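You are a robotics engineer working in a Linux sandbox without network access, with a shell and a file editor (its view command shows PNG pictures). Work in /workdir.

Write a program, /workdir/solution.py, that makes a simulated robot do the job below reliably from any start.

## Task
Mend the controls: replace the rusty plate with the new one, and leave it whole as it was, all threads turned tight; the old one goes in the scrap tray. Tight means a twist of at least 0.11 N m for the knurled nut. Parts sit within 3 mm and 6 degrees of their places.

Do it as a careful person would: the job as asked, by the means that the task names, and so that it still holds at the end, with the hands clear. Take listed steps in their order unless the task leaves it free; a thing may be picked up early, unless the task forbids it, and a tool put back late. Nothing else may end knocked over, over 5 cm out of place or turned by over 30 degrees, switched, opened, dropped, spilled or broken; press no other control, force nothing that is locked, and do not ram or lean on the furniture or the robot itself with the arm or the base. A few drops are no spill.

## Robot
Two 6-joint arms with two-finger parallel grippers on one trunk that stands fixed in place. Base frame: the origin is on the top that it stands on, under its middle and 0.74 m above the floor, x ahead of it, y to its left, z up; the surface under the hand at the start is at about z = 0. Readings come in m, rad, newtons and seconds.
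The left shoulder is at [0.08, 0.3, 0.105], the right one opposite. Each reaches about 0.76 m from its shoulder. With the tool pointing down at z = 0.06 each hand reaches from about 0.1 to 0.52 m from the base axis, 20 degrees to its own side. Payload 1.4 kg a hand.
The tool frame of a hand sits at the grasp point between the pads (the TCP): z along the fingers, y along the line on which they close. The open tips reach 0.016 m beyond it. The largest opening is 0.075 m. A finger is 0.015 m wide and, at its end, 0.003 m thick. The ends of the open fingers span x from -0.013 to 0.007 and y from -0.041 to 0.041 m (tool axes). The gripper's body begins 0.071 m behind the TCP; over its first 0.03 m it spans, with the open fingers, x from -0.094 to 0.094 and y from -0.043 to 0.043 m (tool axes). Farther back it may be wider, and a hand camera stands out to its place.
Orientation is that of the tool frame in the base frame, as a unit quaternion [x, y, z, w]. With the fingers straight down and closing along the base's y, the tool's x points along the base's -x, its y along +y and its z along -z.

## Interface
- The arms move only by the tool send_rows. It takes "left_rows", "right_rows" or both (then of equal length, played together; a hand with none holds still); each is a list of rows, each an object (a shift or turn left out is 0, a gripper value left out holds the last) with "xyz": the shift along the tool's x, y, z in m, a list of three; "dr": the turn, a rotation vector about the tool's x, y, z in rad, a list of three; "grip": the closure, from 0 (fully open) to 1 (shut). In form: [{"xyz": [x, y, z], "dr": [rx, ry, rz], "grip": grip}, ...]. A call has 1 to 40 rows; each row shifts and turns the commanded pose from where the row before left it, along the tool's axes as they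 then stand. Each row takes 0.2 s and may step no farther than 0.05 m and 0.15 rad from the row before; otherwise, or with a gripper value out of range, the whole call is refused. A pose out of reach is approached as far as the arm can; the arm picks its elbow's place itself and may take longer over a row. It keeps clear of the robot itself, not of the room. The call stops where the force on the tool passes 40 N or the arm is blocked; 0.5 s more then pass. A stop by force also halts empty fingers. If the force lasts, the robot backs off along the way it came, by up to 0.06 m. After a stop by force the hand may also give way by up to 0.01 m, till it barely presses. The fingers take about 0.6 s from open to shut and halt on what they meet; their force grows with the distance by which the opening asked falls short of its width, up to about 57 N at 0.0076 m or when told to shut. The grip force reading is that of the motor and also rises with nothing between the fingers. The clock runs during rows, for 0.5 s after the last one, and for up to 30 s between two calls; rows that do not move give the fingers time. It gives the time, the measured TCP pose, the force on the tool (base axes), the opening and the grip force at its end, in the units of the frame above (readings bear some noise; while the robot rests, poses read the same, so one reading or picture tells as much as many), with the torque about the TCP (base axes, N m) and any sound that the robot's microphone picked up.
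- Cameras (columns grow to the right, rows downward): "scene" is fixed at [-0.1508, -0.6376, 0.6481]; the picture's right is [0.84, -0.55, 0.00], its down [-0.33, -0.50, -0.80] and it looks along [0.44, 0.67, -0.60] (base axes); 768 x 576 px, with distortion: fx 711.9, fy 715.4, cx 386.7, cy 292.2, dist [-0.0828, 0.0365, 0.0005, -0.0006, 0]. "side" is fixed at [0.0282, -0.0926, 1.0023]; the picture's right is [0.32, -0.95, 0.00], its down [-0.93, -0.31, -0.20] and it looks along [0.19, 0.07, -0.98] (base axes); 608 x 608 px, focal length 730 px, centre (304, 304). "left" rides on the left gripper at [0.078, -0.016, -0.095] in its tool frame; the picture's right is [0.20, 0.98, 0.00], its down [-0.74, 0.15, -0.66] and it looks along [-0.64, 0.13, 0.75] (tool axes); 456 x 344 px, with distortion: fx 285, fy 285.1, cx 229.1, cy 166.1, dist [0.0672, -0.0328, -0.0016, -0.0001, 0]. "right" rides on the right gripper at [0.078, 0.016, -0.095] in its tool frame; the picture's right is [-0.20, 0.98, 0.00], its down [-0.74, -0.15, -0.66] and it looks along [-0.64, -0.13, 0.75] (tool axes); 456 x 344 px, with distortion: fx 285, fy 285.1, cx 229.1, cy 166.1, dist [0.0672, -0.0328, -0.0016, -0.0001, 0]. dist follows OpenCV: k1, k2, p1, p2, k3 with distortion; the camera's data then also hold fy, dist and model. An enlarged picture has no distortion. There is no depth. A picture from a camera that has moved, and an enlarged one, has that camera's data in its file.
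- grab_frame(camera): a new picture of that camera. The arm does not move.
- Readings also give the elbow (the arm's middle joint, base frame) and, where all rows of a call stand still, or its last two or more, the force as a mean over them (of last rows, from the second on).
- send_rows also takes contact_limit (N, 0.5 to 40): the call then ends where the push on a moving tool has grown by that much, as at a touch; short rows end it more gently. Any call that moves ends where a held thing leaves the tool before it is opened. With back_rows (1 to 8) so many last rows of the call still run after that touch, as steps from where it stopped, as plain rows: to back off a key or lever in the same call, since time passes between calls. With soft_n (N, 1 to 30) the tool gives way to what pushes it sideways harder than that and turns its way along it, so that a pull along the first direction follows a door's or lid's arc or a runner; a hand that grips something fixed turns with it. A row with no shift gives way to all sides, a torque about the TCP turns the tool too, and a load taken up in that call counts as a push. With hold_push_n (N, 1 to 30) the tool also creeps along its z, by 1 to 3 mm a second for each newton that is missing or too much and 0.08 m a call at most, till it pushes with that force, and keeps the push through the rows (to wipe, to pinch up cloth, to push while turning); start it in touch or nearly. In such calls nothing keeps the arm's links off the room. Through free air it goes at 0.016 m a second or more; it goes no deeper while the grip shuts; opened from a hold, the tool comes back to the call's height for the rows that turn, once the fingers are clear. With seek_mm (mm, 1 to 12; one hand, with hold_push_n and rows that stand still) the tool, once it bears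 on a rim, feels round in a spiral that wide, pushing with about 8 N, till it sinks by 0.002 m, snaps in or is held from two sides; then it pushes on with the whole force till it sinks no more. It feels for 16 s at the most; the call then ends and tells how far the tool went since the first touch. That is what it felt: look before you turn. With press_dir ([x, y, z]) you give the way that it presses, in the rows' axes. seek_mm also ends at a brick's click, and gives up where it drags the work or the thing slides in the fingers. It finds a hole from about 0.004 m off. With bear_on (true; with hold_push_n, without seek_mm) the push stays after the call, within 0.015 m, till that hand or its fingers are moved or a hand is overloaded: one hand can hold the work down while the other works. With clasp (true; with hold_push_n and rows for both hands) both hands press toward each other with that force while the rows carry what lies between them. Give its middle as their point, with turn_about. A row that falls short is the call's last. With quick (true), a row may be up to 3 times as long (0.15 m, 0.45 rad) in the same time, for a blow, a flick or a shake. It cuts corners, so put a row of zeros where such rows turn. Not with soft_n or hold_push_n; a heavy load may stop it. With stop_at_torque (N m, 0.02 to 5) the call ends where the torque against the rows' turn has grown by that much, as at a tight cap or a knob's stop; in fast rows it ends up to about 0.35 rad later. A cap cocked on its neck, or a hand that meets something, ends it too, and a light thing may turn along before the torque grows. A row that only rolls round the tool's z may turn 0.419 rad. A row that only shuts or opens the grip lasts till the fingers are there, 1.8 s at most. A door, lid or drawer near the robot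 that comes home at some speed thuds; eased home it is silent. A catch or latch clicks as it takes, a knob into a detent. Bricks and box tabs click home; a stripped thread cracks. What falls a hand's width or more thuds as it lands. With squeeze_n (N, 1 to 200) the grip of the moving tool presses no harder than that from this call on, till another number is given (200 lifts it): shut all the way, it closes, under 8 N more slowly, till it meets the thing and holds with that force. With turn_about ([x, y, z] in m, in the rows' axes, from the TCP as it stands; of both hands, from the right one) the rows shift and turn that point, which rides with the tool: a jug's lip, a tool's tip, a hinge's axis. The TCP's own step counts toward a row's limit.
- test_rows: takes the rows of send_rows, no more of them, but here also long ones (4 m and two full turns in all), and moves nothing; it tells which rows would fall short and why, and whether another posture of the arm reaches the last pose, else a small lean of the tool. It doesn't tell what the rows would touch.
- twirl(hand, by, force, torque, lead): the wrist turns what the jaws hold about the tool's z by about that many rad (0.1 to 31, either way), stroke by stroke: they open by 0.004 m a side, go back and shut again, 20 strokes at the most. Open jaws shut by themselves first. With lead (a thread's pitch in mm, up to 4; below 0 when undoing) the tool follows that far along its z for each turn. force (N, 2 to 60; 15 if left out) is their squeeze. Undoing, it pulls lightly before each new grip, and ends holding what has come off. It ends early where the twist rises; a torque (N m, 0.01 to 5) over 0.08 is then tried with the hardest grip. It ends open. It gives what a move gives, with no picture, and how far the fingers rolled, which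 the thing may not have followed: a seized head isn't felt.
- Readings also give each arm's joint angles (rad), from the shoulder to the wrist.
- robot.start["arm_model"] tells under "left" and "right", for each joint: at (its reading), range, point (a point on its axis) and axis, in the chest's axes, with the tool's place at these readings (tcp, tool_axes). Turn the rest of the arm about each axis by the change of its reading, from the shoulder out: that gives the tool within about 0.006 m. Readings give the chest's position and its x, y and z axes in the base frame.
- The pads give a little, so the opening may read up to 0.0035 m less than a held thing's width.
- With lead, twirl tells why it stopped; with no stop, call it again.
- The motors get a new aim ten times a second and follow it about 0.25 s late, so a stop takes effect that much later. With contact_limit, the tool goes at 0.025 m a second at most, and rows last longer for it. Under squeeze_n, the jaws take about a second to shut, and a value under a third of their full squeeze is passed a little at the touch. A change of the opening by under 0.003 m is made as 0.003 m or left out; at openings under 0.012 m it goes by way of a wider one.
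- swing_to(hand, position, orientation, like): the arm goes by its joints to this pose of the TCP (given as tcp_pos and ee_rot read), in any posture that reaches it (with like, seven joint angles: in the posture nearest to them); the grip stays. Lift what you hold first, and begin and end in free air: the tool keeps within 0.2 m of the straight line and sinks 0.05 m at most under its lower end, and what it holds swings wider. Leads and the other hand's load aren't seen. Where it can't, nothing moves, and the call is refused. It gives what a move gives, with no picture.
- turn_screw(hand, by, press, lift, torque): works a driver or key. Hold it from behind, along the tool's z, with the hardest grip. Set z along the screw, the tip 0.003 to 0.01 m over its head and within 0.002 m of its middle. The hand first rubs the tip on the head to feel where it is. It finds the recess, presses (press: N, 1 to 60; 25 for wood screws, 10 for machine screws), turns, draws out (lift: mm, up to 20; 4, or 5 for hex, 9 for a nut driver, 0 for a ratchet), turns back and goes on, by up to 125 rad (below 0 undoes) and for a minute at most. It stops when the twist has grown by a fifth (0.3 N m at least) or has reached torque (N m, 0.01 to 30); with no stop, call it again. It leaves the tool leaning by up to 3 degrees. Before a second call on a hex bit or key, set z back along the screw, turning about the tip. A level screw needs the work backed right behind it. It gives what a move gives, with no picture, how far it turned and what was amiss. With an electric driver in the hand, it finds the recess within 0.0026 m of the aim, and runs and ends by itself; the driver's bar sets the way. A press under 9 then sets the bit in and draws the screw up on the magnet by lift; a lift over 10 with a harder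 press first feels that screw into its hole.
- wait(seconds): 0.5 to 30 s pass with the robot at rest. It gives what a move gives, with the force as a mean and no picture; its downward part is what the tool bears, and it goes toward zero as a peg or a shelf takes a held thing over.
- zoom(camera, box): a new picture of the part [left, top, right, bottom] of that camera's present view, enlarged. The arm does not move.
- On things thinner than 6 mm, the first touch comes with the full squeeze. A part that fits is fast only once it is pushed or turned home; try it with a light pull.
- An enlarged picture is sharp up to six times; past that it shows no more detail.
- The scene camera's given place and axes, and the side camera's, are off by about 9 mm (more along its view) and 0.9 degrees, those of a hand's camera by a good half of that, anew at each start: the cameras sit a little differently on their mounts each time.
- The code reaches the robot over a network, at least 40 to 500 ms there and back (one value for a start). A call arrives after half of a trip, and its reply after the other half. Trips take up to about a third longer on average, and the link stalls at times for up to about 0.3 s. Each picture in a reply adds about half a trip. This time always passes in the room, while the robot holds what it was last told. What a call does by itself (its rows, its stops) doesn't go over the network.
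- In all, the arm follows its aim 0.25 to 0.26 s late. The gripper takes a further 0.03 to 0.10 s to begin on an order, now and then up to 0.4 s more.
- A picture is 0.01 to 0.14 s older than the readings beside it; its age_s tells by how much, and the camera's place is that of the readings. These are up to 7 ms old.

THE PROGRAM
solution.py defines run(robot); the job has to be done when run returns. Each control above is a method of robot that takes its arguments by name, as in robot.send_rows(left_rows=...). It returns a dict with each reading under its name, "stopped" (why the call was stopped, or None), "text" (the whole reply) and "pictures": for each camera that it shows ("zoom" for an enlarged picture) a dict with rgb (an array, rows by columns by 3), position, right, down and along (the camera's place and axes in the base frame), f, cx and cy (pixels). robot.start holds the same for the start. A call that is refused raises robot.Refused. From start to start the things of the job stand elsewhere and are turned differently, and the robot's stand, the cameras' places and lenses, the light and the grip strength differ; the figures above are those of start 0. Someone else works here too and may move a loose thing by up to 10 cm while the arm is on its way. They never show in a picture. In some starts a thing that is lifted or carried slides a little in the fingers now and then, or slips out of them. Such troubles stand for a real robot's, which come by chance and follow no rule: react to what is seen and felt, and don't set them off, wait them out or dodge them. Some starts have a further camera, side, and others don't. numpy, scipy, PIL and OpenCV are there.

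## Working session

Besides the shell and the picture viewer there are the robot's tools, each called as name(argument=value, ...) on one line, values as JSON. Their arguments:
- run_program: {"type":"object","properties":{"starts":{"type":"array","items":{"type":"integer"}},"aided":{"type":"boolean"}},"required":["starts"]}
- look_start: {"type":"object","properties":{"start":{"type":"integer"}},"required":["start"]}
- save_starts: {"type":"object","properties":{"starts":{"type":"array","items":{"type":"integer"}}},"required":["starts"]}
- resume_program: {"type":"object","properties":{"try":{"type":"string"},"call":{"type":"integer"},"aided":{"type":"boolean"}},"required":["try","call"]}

Start 0 reads:
time_s: 0.0
left_tcp_pos: [0.398, 0.2964, 0.1041]
left_ee_rot: [0.0, 1.0, -0.003, -0.004]
left_contact_force: [0.3, 0.4, 0.3]
left_wrist_torque: [-0.01, 0.02, -0.01]
left_width: 0.075
left_grip_force: 0.1
left_joint angles: [0.007, 0.438, 0.0, 1.372, 1.34, 1.566, 0.007]
left_elbow: [0.192, 0.2991, 0.344]
right_tcp_pos: [0.3969, -0.2965, 0.1215]
right_ee_rot: [0.001, 1.0, 0.002, -0.013]
right_contact_force: [0.1, 0.4, -0.3]
right_wrist_torque: [0.0, -0.03, 0.01]
right_width: 0.075
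right_grip_force: 0.1
right_joint angles: [0.007, 0.454, 0.0, 1.286, 1.429, 1.566, 0.009]
right_elbow: [0.1961, -0.2991, 0.3419]
chest position: [-0.0001, -0.0002, 0.1051]
chest axes: [[1.0, 0.0, 0.0], [0.0, 1.0, 0.0], [0.0, 0.0, 1.0]]
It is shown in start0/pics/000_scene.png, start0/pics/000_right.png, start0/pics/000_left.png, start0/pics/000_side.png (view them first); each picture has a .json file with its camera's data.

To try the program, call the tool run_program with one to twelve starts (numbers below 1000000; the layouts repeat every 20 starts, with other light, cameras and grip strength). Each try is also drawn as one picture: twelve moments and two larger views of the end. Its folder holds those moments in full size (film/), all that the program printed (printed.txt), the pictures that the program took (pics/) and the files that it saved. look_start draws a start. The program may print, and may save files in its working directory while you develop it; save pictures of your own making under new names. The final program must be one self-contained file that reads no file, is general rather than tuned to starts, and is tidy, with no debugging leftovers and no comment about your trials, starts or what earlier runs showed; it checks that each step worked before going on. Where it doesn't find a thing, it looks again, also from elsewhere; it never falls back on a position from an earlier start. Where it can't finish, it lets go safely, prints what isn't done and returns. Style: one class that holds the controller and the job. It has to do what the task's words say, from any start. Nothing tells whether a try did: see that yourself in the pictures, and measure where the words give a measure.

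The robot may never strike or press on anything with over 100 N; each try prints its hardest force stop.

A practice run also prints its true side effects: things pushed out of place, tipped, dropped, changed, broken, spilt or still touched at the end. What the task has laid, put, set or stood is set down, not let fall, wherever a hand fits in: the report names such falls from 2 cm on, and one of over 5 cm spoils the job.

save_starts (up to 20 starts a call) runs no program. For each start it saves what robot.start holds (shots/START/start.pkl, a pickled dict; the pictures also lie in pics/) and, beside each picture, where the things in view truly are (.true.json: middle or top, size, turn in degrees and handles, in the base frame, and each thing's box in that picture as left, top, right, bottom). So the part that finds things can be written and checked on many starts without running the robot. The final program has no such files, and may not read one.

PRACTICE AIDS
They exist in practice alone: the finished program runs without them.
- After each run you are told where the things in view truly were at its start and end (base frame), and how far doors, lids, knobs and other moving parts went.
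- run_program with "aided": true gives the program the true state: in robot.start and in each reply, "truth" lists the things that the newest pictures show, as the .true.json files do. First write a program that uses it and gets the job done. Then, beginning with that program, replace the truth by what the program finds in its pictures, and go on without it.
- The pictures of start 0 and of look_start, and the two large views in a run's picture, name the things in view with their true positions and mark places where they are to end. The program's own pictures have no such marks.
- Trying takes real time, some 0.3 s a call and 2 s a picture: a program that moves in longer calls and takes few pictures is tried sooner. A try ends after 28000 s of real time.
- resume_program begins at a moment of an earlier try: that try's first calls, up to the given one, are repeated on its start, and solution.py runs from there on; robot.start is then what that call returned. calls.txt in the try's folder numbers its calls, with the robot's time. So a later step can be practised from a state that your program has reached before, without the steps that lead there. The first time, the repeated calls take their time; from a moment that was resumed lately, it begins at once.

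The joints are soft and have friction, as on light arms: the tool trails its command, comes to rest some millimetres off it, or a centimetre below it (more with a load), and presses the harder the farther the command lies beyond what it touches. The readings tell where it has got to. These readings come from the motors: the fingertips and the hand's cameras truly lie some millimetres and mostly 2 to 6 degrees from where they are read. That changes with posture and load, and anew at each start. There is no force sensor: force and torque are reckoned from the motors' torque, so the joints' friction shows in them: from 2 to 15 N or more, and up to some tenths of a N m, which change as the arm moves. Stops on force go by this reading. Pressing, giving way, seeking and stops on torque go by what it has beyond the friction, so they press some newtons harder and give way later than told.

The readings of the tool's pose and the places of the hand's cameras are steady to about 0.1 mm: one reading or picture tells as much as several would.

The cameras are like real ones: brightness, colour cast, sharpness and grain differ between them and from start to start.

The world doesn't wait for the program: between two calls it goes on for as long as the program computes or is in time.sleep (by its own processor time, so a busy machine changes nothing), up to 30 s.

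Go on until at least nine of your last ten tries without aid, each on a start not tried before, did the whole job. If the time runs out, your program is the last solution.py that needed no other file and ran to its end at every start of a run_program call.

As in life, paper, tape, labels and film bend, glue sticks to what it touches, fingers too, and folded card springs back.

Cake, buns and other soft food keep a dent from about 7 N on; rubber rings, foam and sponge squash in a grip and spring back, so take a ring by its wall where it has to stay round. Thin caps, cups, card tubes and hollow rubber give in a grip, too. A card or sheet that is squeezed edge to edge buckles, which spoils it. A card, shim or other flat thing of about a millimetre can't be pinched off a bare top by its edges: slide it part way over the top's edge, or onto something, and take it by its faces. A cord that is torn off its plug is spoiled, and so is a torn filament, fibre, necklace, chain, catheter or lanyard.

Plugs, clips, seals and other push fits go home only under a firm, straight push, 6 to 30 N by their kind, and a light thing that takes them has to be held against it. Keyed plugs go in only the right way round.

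```bash
cd /workdir; ls -laR . | head -60; cat start0/pics/*.json; nproc; free -g; python3 -V
```

```text
.:
total 16
drwxr-xr-x  4 agent agent 4096 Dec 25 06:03 .
drwxr-xr-x 22 root  root  4096 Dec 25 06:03 ..
drwxr-xr-x  2 agent agent 4096 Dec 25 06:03 pics
drwxr-xr-x  3 agent agent 4096 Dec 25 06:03 start0

./pics:
total 8
drwxr-xr-x 2 agent agent 4096 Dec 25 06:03 .
drwxr-xr-x 4 agent agent 4096 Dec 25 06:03 ..

./start0:
total 12
drwxr-xr-x 3 agent agent 4096 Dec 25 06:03 .
drwxr-xr-x 4 agent agent 4096 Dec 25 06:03 ..
drwxr-xr-x 2 agent agent 4096 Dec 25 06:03 pics

./start0/pics:
total 1572
drwxr-xr-x 2 agent agent   4096 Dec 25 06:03 .
drwxr-xr-x 3 agent agent   4096 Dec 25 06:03 ..
-rw-r--r-- 1 agent agent    278 Jan  1  1970 000_left.json
-rw-r--r-- 1 agent agent 171346 Jan  1  1970 000_left.png
-rw-r--r-- 1 agent agent    279 Jan  1  1970 000_right.json
-rw-r--r-- 1 agent agent 177890 Jan  1  1970 000_right.png
-rw-r--r-- 1 agent agent    277 Jan  1  1970 000_scene.json
-rw-r--r-- 1 agent agent 656138 Jan  1  1970 000_scene.png
-rw-r--r-- 1 agent agent    197 Jan  1  1970 000_side.json
-rw-r--r-- 1 agent agent 571859 Jan  1  1970 000_side.png
{"position": [0.3205, 0.2809, 0.1992], "right": [-0.203, 0.9792, -0.0011], "down": [0.7459, 0.1554, 0.6477], "along": [0.6344, 0.1306, -0.7619], "f": 285.0, "cx": 229.1, "cy": 166.1, "fy": 285.1, "dist": [0.0672, -0.0328, -0.0016, -0.0001, 0], "model": "radial", "age_s": 0.111}{"position": [0.3213, -0.2802, 0.2185], "right": [0.2039, 0.979, -0.001], "down": [0.7569, -0.1571, 0.6343], "along": [0.6208, -0.1301, -0.7731], "f": 285.0, "cx": 229.1, "cy": 166.1, "fy": 285.1, "dist": [0.0672, -0.0328, -0.0016, -0.0001, 0], "model": "radial", "age_s": 0.108}{"position": [-0.1508, -0.6376, 0.6481], "right": [0.8364, -0.5481, 0.0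], "down": [-0.3267, -0.4985, -0.803], "along": [0.4402, 0.6716, -0.596], "f": 711.9, "cx": 386.7, "cy": 292.2, "fy": 715.4, "dist": [-0.0828, 0.0365, 0.0005, -0.0006, 0], "model": "radial", "age_s": 0.107}{"position": [0.0282, -0.0926, 1.0023], "right": [0.3183, -0.948, 0.0], "down": [-0.928, -0.3116, -0.2044], "along": [0.1938, 0.0651, -0.9789], "f": 730.4, "cx": 304.0, "cy": 304.0, "age_s": 0.094}2
               total        used        free      shared  buff/cache   available
Mem:               3           0           3           0           0           3
Swap:              0           0           0
Python 3.13.15
```

View /workdir/start0/pics/000_scene.png

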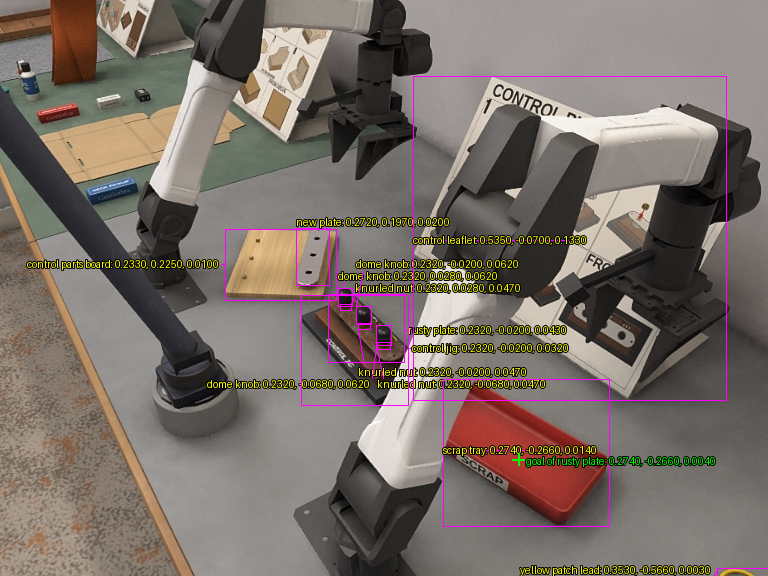

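View /workdir/start0/pics/000_side.png

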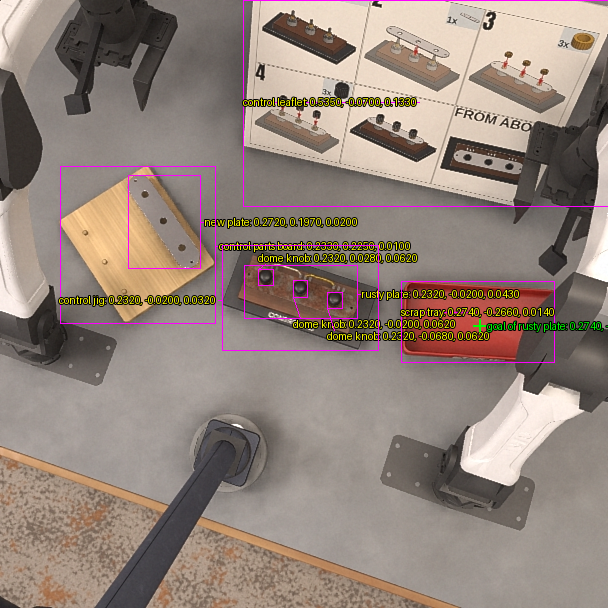

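View /workdir/start0/pics/000_left.png

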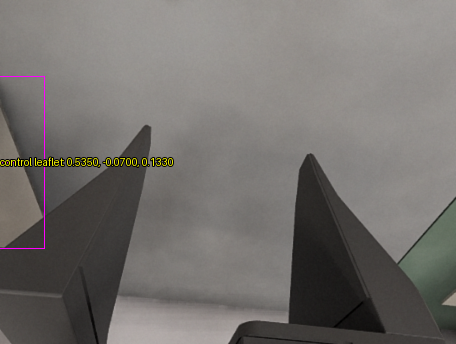

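View /workdir/start0/pics/000_right.png

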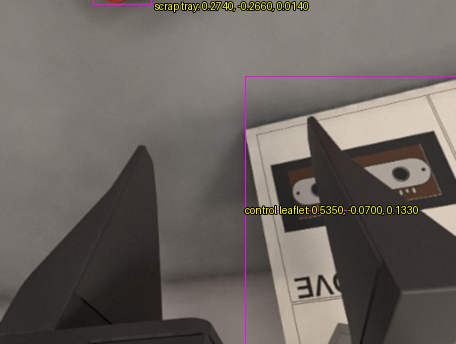

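save_starts(starts=[0,1,2,3,4,5,6,7,8,9,10,11,12,13,14,15,16,17,18,19])

```text
shots/0: start.pkl, pics/000_scene.true.json, pics/000_right.true.json, pics/000_left.true.json, pics/000_side.true.json
shots/1: start.pkl, pics/000_scene.true.json, pics/000_right.true.json, pics/000_left.true.json, pics/000_side.true.json
shots/2: start.pkl, pics/000_scene.true.json, pics/000_right.true.json, pics/000_left.true.json, pics/000_side.true.json
shots/3: start.pkl, pics/000_scene.true.json, pics/000_right.true.json, pics/000_left.true.json, pics/000_side.true.json
shots/4: start.pkl, pics/000_scene.true.json, pics/000_right.true.json, pics/000_left.true.json, pics/000_side.true.json
shots/5: start.pkl, pics/000_scene.true.json, pics/000_right.true.json, pics/000_left.true.json, pics/000_side.true.json
shots/6: start.pkl, pics/000_scene.true.json, pics/000_right.true.json, pics/000_left.true.json, pics/000_side.true.json
shots/7: start.pkl, pics/000_scene.true.json, pics/000_right.true.json, pics/000_left.true.json, pics/000_side.true.json
shots/8: start.pkl, pics/000_scene.true.json, pics/000_right.true.json, pics/000_left.true.json, pics/000_side.true.json
shots/9: start.pkl, pics/000_scene.true.json, pics/000_right.true.json, pics/000_left.true.json, pics/000_side.true.json
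shots/10: start.pkl, pics/000_scene.true.json, pics/000_right.true.json, pics/000_left.true.json, pics/000_side.true.json
shots/11: start.pkl, pics/000_scene.true.json, pics/000_right.true.json, pics/000_left.true.json, pics/000_side.true.json
shots/12: start.pkl, pics/000_scene.true.json, pics/000_right.true.json, pics/000_left.true.json, pics/000_side.true.json
shots/13: start.pkl, pics/000_scene.true.json, pics/000_right.true.json, pics/000_left.true.json, pics/000_side.true.json
shots/14: start.pkl, pics/000_scene.true.json, pics/000_right.true.json, pics/000_left.true.json, pics/000_side.true.json
shots/15: start.pkl, pics/000_scene.true.json, pics/000_right.true.json, pics/000_left.true.json, pics/000_side.true.json
shots/16: start.pkl, pics/000_scene.true.json, pics/000_right.true.json, pics/000_left.true.json, pics/000_side.true.json
shots/17: start.pkl, pics/000_scene.true.json, pics/000_right.true.json, pics/000_left.true.json, pics/000_side.true.json
shots/18: start.pkl, pics/000_scene.true.json, pics/000_right.true.json, pics/000_left.true.json, pics/000_side.true.json
shots/19: start.pkl, pics/000_scene.true.json, pics/000_right.true.json, pics/000_left.true.json, pics/000_side.true.json
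```

```bash
cd /workdir; ls -la shots/0 shots/0/pics; cat shots/0/pics/000_side.true.json; echo; cat shots/0/pics/000_scene.true.json; echo; python3 -c "
import pickle,numpy as np
d=pickle.load(open('shots/0/start.pkl','rb'))
for k,v in d.items():
    if k=='pictures':
        for c,p in v.items(): print(c,{a:(b if a!='rgb' else b.shape) for a,b in p.items()})
    else: print(k,':',v)
"; pip list 2>/dev/null
```

```text
shots/0:
total 3316
drwxr-xr-x  3 agent agent    4096 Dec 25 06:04 .
drwxr-xr-x 22 agent agent    4096 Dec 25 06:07 ..
drwxr-xr-x  2 agent agent    4096 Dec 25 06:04 pics
-rw-r--r--  1 agent agent 3382671 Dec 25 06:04 start.pkl

shots/0/pics:
total 1600
drwxr-xr-x 2 agent agent   4096 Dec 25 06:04 .
drwxr-xr-x 3 agent agent   4096 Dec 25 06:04 ..
-rw-r--r-- 1 agent agent    278 Jan  1  1970 000_left.json
-rw-r--r-- 1 agent agent 180482 Jan  1  1970 000_left.png
-rw-r--r-- 1 agent agent   2048 Jan  1  1970 000_left.true.json
-rw-r--r-- 1 agent agent    279 Jan  1  1970 000_right.json
-rw-r--r-- 1 agent agent 182117 Jan  1  1970 000_right.png
-rw-r--r-- 1 agent agent   2076 Jan  1  1970 000_right.true.json
-rw-r--r-- 1 agent agent    277 Jan  1  1970 000_scene.json
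-rw-r--r-- 1 agent agent 649988 Jan  1  1970 000_scene.png
-rw-r--r-- 1 agent agent   2398 Jan  1  1970 000_scene.true.json
-rw-r--r-- 1 agent agent    197 Jan  1  1970 000_side.json
-rw-r--r-- 1 agent agent 575773 Jan  1  1970 000_side.png
-rw-r--r-- 1 agent agent   2280 Jan  1  1970 000_side.true.json
{"time_s": 0.0, "things": [{"name": "new plate", "centre": [0.272, 0.197, 0.02], "size": [0.16, 0.034, 0.002], "yaw": -127.0, "tilt": 0, "foot_top_z": [0.019, 0.021], "box": [128, 175, 200, 268]}, {"name": "knurled nut", "centre": [0.232, 0.028, 0.047], "size": [0.016, 0.016, 0.006], "yaw": -90.0, "tilt": 0, "foot_top_z": [0.044, 0.05]}, {"name": "dome knob", "centre": [0.232, 0.028, 0.062], "size": [0.019, 0.019, 0.019], "yaw": -90.0, "tilt": 0, "foot_top_z": [0.052, 0.071], "box": [258, 269, 273, 285]}, {"name": "knurled nut", "centre": [0.232, -0.02, 0.047], "size": [0.016, 0.016, 0.006], "yaw": -90.0, "tilt": 0, "foot_top_z": [0.044, 0.05]}, {"name": "dome knob", "centre": [0.232, -0.02, 0.062], "size": [0.019, 0.019, 0.019], "yaw": -90.0, "tilt": 0, "foot_top_z": [0.052, 0.071], "box": [293, 280, 307, 297]}, {"name": "knurled nut", "centre": [0.232, -0.068, 0.047], "size": [0.016, 0.016, 0.006], "yaw": -90.0, "tilt": 0, "foot_top_z": [0.044, 0.05]}, {"name": "dome knob", "centre": [0.232, -0.068, 0.062], "size": [0.019, 0.019, 0.019], "yaw": -90.0, "tilt": 0, "foot_top_z": [0.052, 0.071], "box": [327, 292, 342, 308]}, {"name": "rusty plate", "centre": [0.232, -0.02, 0.043], "size": [0.16, 0.034, 0.002], "yaw": -90.0, "tilt": 0, "foot_top_z": [0.042, 0.044], "box": [244, 265, 357, 318]}, {"name": "scrap tray", "top": [0.274, -0.266, 0.004], "size": [0.204, 0.094], "yaw": -75.0}, {"name": "scrap tray", "centre": [0.274, -0.266, 0.014], "size": [0.21, 0.1, 0.028], "yaw":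 -75.0, "tilt": 0, "foot_top_z": [0.0, 0.028], "box": [401, 281, 554, 362]}, {"name": "control parts board", "centre": [0.233, 0.225, 0.01], "size": [0.18, 0.15, 0.019], "yaw": -127.0, "tilt": 0, "foot_top_z": [0.0, 0.019], "box": [60, 166, 215, 323]}, {"name": "control leaflet", "centre": [0.535, -0.07, 0.133], "size": [0.42, 0.193, 0.265], "yaw": -85.0, "tilt": 0, "foot_top_z": [0.0, 0.265], "box": [243, 0, 608, 206]}, {"name": "yellow patch lead", "centre": [0.353, -0.566, 0.003], "corners": [[0.337, -0.516, 0.002], [0.333, -0.627, 0.006], [0.373, -0.627, 0.006], [0.367, -0.518, 0.002]], "top_z": 0.006}, {"name": "control jig", "centre": [0.232, -0.02, 0.032], "size": [0.2, 0.09, 0.063], "yaw": -90.0, "tilt": 0, "foot_top_z": [0.0, 0.063], "box": [222, 245, 378, 350]}]}
{"time_s": 0.0, "things": [{"name": "new plate", "centre": [0.272, 0.197, 0.02], "size": [0.16, 0.034, 0.002], "yaw": -127.0, "tilt": 0, "foot_top_z": [0.019, 0.021], "box": [296, 228, 329, 285]}, {"name": "knurled nut", "centre": [0.232, 0.028, 0.047], "size": [0.016, 0.016, 0.006], "yaw": -90.0, "tilt": 0, "foot_top_z": [0.044, 0.05], "box": [340, 304, 351, 310]}, {"name": "dome knob", "centre": [0.232, 0.028, 0.062], "size": [0.019, 0.019, 0.019], "yaw": -90.0, "tilt": 0, "foot_top_z": [0.052, 0.071], "box": [338, 288, 352, 306]}, {"name": "knurled nut", "centre": [0.232, -0.02, 0.047], "size": [0.016, 0.016, 0.006], "yaw": -90.0, "tilt": 0, "foot_top_z": [0.044, 0.05], "box": [358, 323, 370, 329]}, {"name": "dome knob", "centre": [0.232, -0.02, 0.062], "size": [0.019, 0.019, 0.019], "yaw": -90.0, "tilt": 0, "foot_top_z": [0.052, 0.071], "box": [356, 306, 371, 324]}, {"name": "knurled nut", "centre": [0.232, -0.068, 0.047], "size": [0.016, 0.016, 0.006], "yaw": -90.0, "tilt": 0, "foot_top_z": [0.044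, 0.05], "box": [377, 342, 390, 349]}, {"name": "dome knob", "centre": [0.232, -0.068, 0.062], "size": [0.019, 0.019, 0.019], "yaw": -90.0, "tilt": 0, "foot_top_z": [0.052, 0.071], "box": [376, 325, 391, 345]}, {"name": "rusty plate", "centre": [0.232, -0.02, 0.043], "size": [0.16, 0.034, 0.002], "yaw": -90.0, "tilt": 0, "foot_top_z": [0.042, 0.044], "box": [328, 294, 404, 362]}, {"name": "scrap tray", "top": [0.274, -0.266, 0.004], "size": [0.204, 0.094], "yaw": -75.0}, {"name": "scrap tray", "centre": [0.274, -0.266, 0.014], "size": [0.21, 0.1, 0.028], "yaw": -75.0, "tilt": 0, "foot_top_z": [0.0, 0.028], "box": [443, 379, 609, 526]}, {"name": "control parts board", "centre": [0.233, 0.225, 0.01], "size": [0.18, 0.15, 0.019], "yaw": -127.0, "tilt": 0, "foot_top_z": [0.0, 0.019], "box": [225, 229, 336, 300]}, {"name": "control leaflet", "centre": [0.535, -0.07, 0.133], "size": [0.42, 0.193, 0.265], "yaw": -85.0, "tilt": 0, "foot_top_z": [0.0, 0.265], "box": [413, 76, 726, 400]}, {"name": "yellow patch lead", "centre": [0.353, -0.566, 0.003], "corners": [[0.337, -0.516, 0.002], [0.333, -0.627, 0.006], [0.373, -0.627, 0.006], [0.367, -0.518, 0.002]], "top_z": 0.006, "box": [717, 568, 768, 588]}, {"name": "control jig", "centre": [0.232, -0.02, 0.032], "size": [0.2, 0.09, 0.063], "yaw": -90.0, "tilt": 0, "foot_top_z": [0.0, 0.063], "box": [301, 295, 408, 405]}]}
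stopped : None
text : time_s: 0.0
left_tcp_pos: [0.398, 0.2964, 0.1041]
left_ee_rot: [0.0, 1.0, -0.003, -0.004]
left_contact_force: [0.3, 0.4, 0.3]
left_wrist_torque: [-0.01, 0.02, -0.01]
left_width: 0.075
left_grip_force: 0.1
left_joint angles: [0.007, 0.438, 0.0, 1.372, 1.34, 1.566, 0.007]
left_elbow: [0.192, 0.2991, 0.344]
right_tcp_pos: [0.3969, -0.2965, 0.1215]
right_ee_rot: [0.001, 1.0, 0.002, -0.013]
right_contact_force: [0.1, 0.4, -0.3]
right_wrist_torque: [0.0, -0.03, 0.01]
right_width: 0.075
right_grip_force: 0.1
right_joint angles: [0.007, 0.454, 0.0, 1.286, 1.429, 1.566, 0.009]
right_elbow: [0.1961, -0.2991, 0.3419]
chest position: [-0.0001, -0.0002, 0.1051]
chest axes: [[1.0, 0.0, 0.0], [0.0, 1.0, 0.0], [0.0, 0.0, 1.0]]
time_s : 0.0
left_tcp_pos : [0.398, 0.2964, 0.1041]
left_ee_rot : [0.0, 1.0, -0.003, -0.004]
left_contact_force : [0.3, 0.4, 0.3]
left_wrist_torque : [-0.01, 0.02, -0.01]
left_width : 0.075
left_grip_force : 0.1
left_joint angles : [0.007, 0.438, 0.0, 1.372, 1.34, 1.566, 0.007]
left_elbow : [0.192, 0.2991, 0.344]
right_tcp_pos : [0.3969, -0.2965, 0.1215]
right_ee_rot : [0.001, 1.0, 0.002, -0.013]
right_contact_force : [0.1, 0.4, -0.3]
right_wrist_torque : [0.0, -0.03, 0.01]
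right_width : 0.075
right_grip_force : 0.1
right_joint angles : [0.007, 0.454, 0.0, 1.286, 1.429, 1.566, 0.009]
right_elbow : [0.1961, -0.2991, 0.3419]
chest position : [-0.0001, -0.0002, 0.1051]
chest axes : [[1.0, 0.0, 0.0], [0.0, 1.0, 0.0], [0.0, 0.0, 1.0]]
scene {'position': array([-0.1508, -0.6376,  0.6481]), 'right': array([ 0.8364, -0.5481,  0.    ]), 'down': array([-0.3267, -0.4985, -0.803 ]), 'along': array([ 0.4402,  0.6716, -0.596 ]), 'f': 711.9, 'cx': 386.7, 'cy': 292.2, 'fy': 715.4, 'dist': array([-0.0828,  0.0365,  0.0005, -0.0006,  0.    ]), 'model': 'radial', 'age_s': 0.107, 'rgb': (576, 768, 3)}
right {'position': array([ 0.3213, -0.2802,  0.2185]), 'right': array([ 0.2039,  0.979 , -0.001 ]), 'down': array([ 0.7569, -0.1571,  0.6343]), 'along': array([ 0.6208, -0.1301, -0.7731]), 'f': 285.0, 'cx': 229.1, 'cy': 166.1, 'fy': 285.1, 'dist': array([ 0.0672, -0.0328, -0.0016, -0.0001,  0.    ]), 'model': 'radial', 'age_s': 0.108, 'rgb': (344, 456, 3)}
left {'position': array([0.3205, 0.2809, 0.1992]), 'right': array([-0.203 ,  0.9792, -0.0011]), 'down': array([0.7459, 0.1554, 0.6477]), 'along': array([ 0.6344,  0.1306, -0.7619]), 'f': 285.0, 'cx': 229.1, 'cy': 166.1, 'fy': 285.1, 'dist': array([ 0.0672, -0.0328, -0.0016, -0.0001,  0.    ]), 'model': 'radial', 'age_s': 0.111, 'rgb': (344, 456, 3)}
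side {'position': array([ 0.0282, -0.0926,  1.0023]), 'right': array([ 0.3183, -0.948 ,  0.    ]), 'down': array([-0.928 , -0.3116, -0.2044]), 'along': array([ 0.1938,  0.0651, -0.9789]), 'f': 730.4, 'cx': 304.0, 'cy': 304.0, 'age_s': 0.094, 'rgb': (608, 608, 3)}
arm_model : {'left': {'at': [0.00716, 0.43825, 0.0, 1.37218, 1.34041, 1.56626, 0.00681], 'range': [[-2.58309, 3.01942], [-1.53589, 2.05949], [0.0, 0.0], [0.03491, 3.05433], [-1.53589, 1.53589], [0.03491, 3.10669], [-2.05949, 2.05949]], 'point': [[0.06, 0.3, -0.0409], [0.08, 0.2998, 0.0], [0.08, 0.2998, 0.0], [0.192, 0.299, 0.2391], [0.4443, 0.2972, 0.2392], [0.4831, 0.2969, 0.1648], [0.4433, 0.2971, 0.1299]], 'axis': [[0.0, 0.0, -1.0], [0.0072, 1.0, 0.0], [0.0, 0.0, 0.0], [0.0072, 1.0, 0.0], [0.0072, 1.0, 0.0], [0.9999, -0.0072, -0.0093], [0.0093, 0.0045, 0.9999]], 'slides': [False, False, False, False, False, False, False], 'tcp': [0.398, 0.2965, -0.0007], 'tool_axes': [[-1.0, 0.0004, 0.0093], [0.0003, 1.0, -0.0045], [-0.0093, -0.0045, -0.9999]]}, 'right': {'at': [0.00698, 0.45309, 0.0, 1.28543, 1.42995, 1.56626, 0.00855], 'range': [[-2.58309, 3.01942], [-1.53589, 2.05949], [0.0, 0.0], [0.03491, 3.05433], [-1.53589, 1.53589], [0.03491, 3.10669], [-2.05949, 2.05949]], 'point': [[0.06, -0.3, -0.0409], [0.08, -0.2998, 0.0], [0.08, -0.2998, 0.0], [0.1956, -0.299, 0.2374], [0.4471, -0.2973, 0.2557], [0.4846, -0.2971, 0.1806], [0.4442, -0.2972, 0.1464]], 'axis': [[0.0, 0.0, 1.0], [-0.0069, 1.0, 0.0], [0.0, 0.0, 0.0], [-0.0069, 1.0, 0.0], [-0.0069, 1.0, 0.0], [-0.9996, -0.0069, 0.0268], [-0.0269, 0.0043, -0.9996]], 'slides': [False, False, False, False, False, False, False], 'tcp': [0.3967, -0.2965, 0.0166], 'tool_axes': [[-0.9996, 0.0015, 0.0269], [0.0017, 1.0, 0.0043], [-0.0269, 0.0043, -0.9996]]}}
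```

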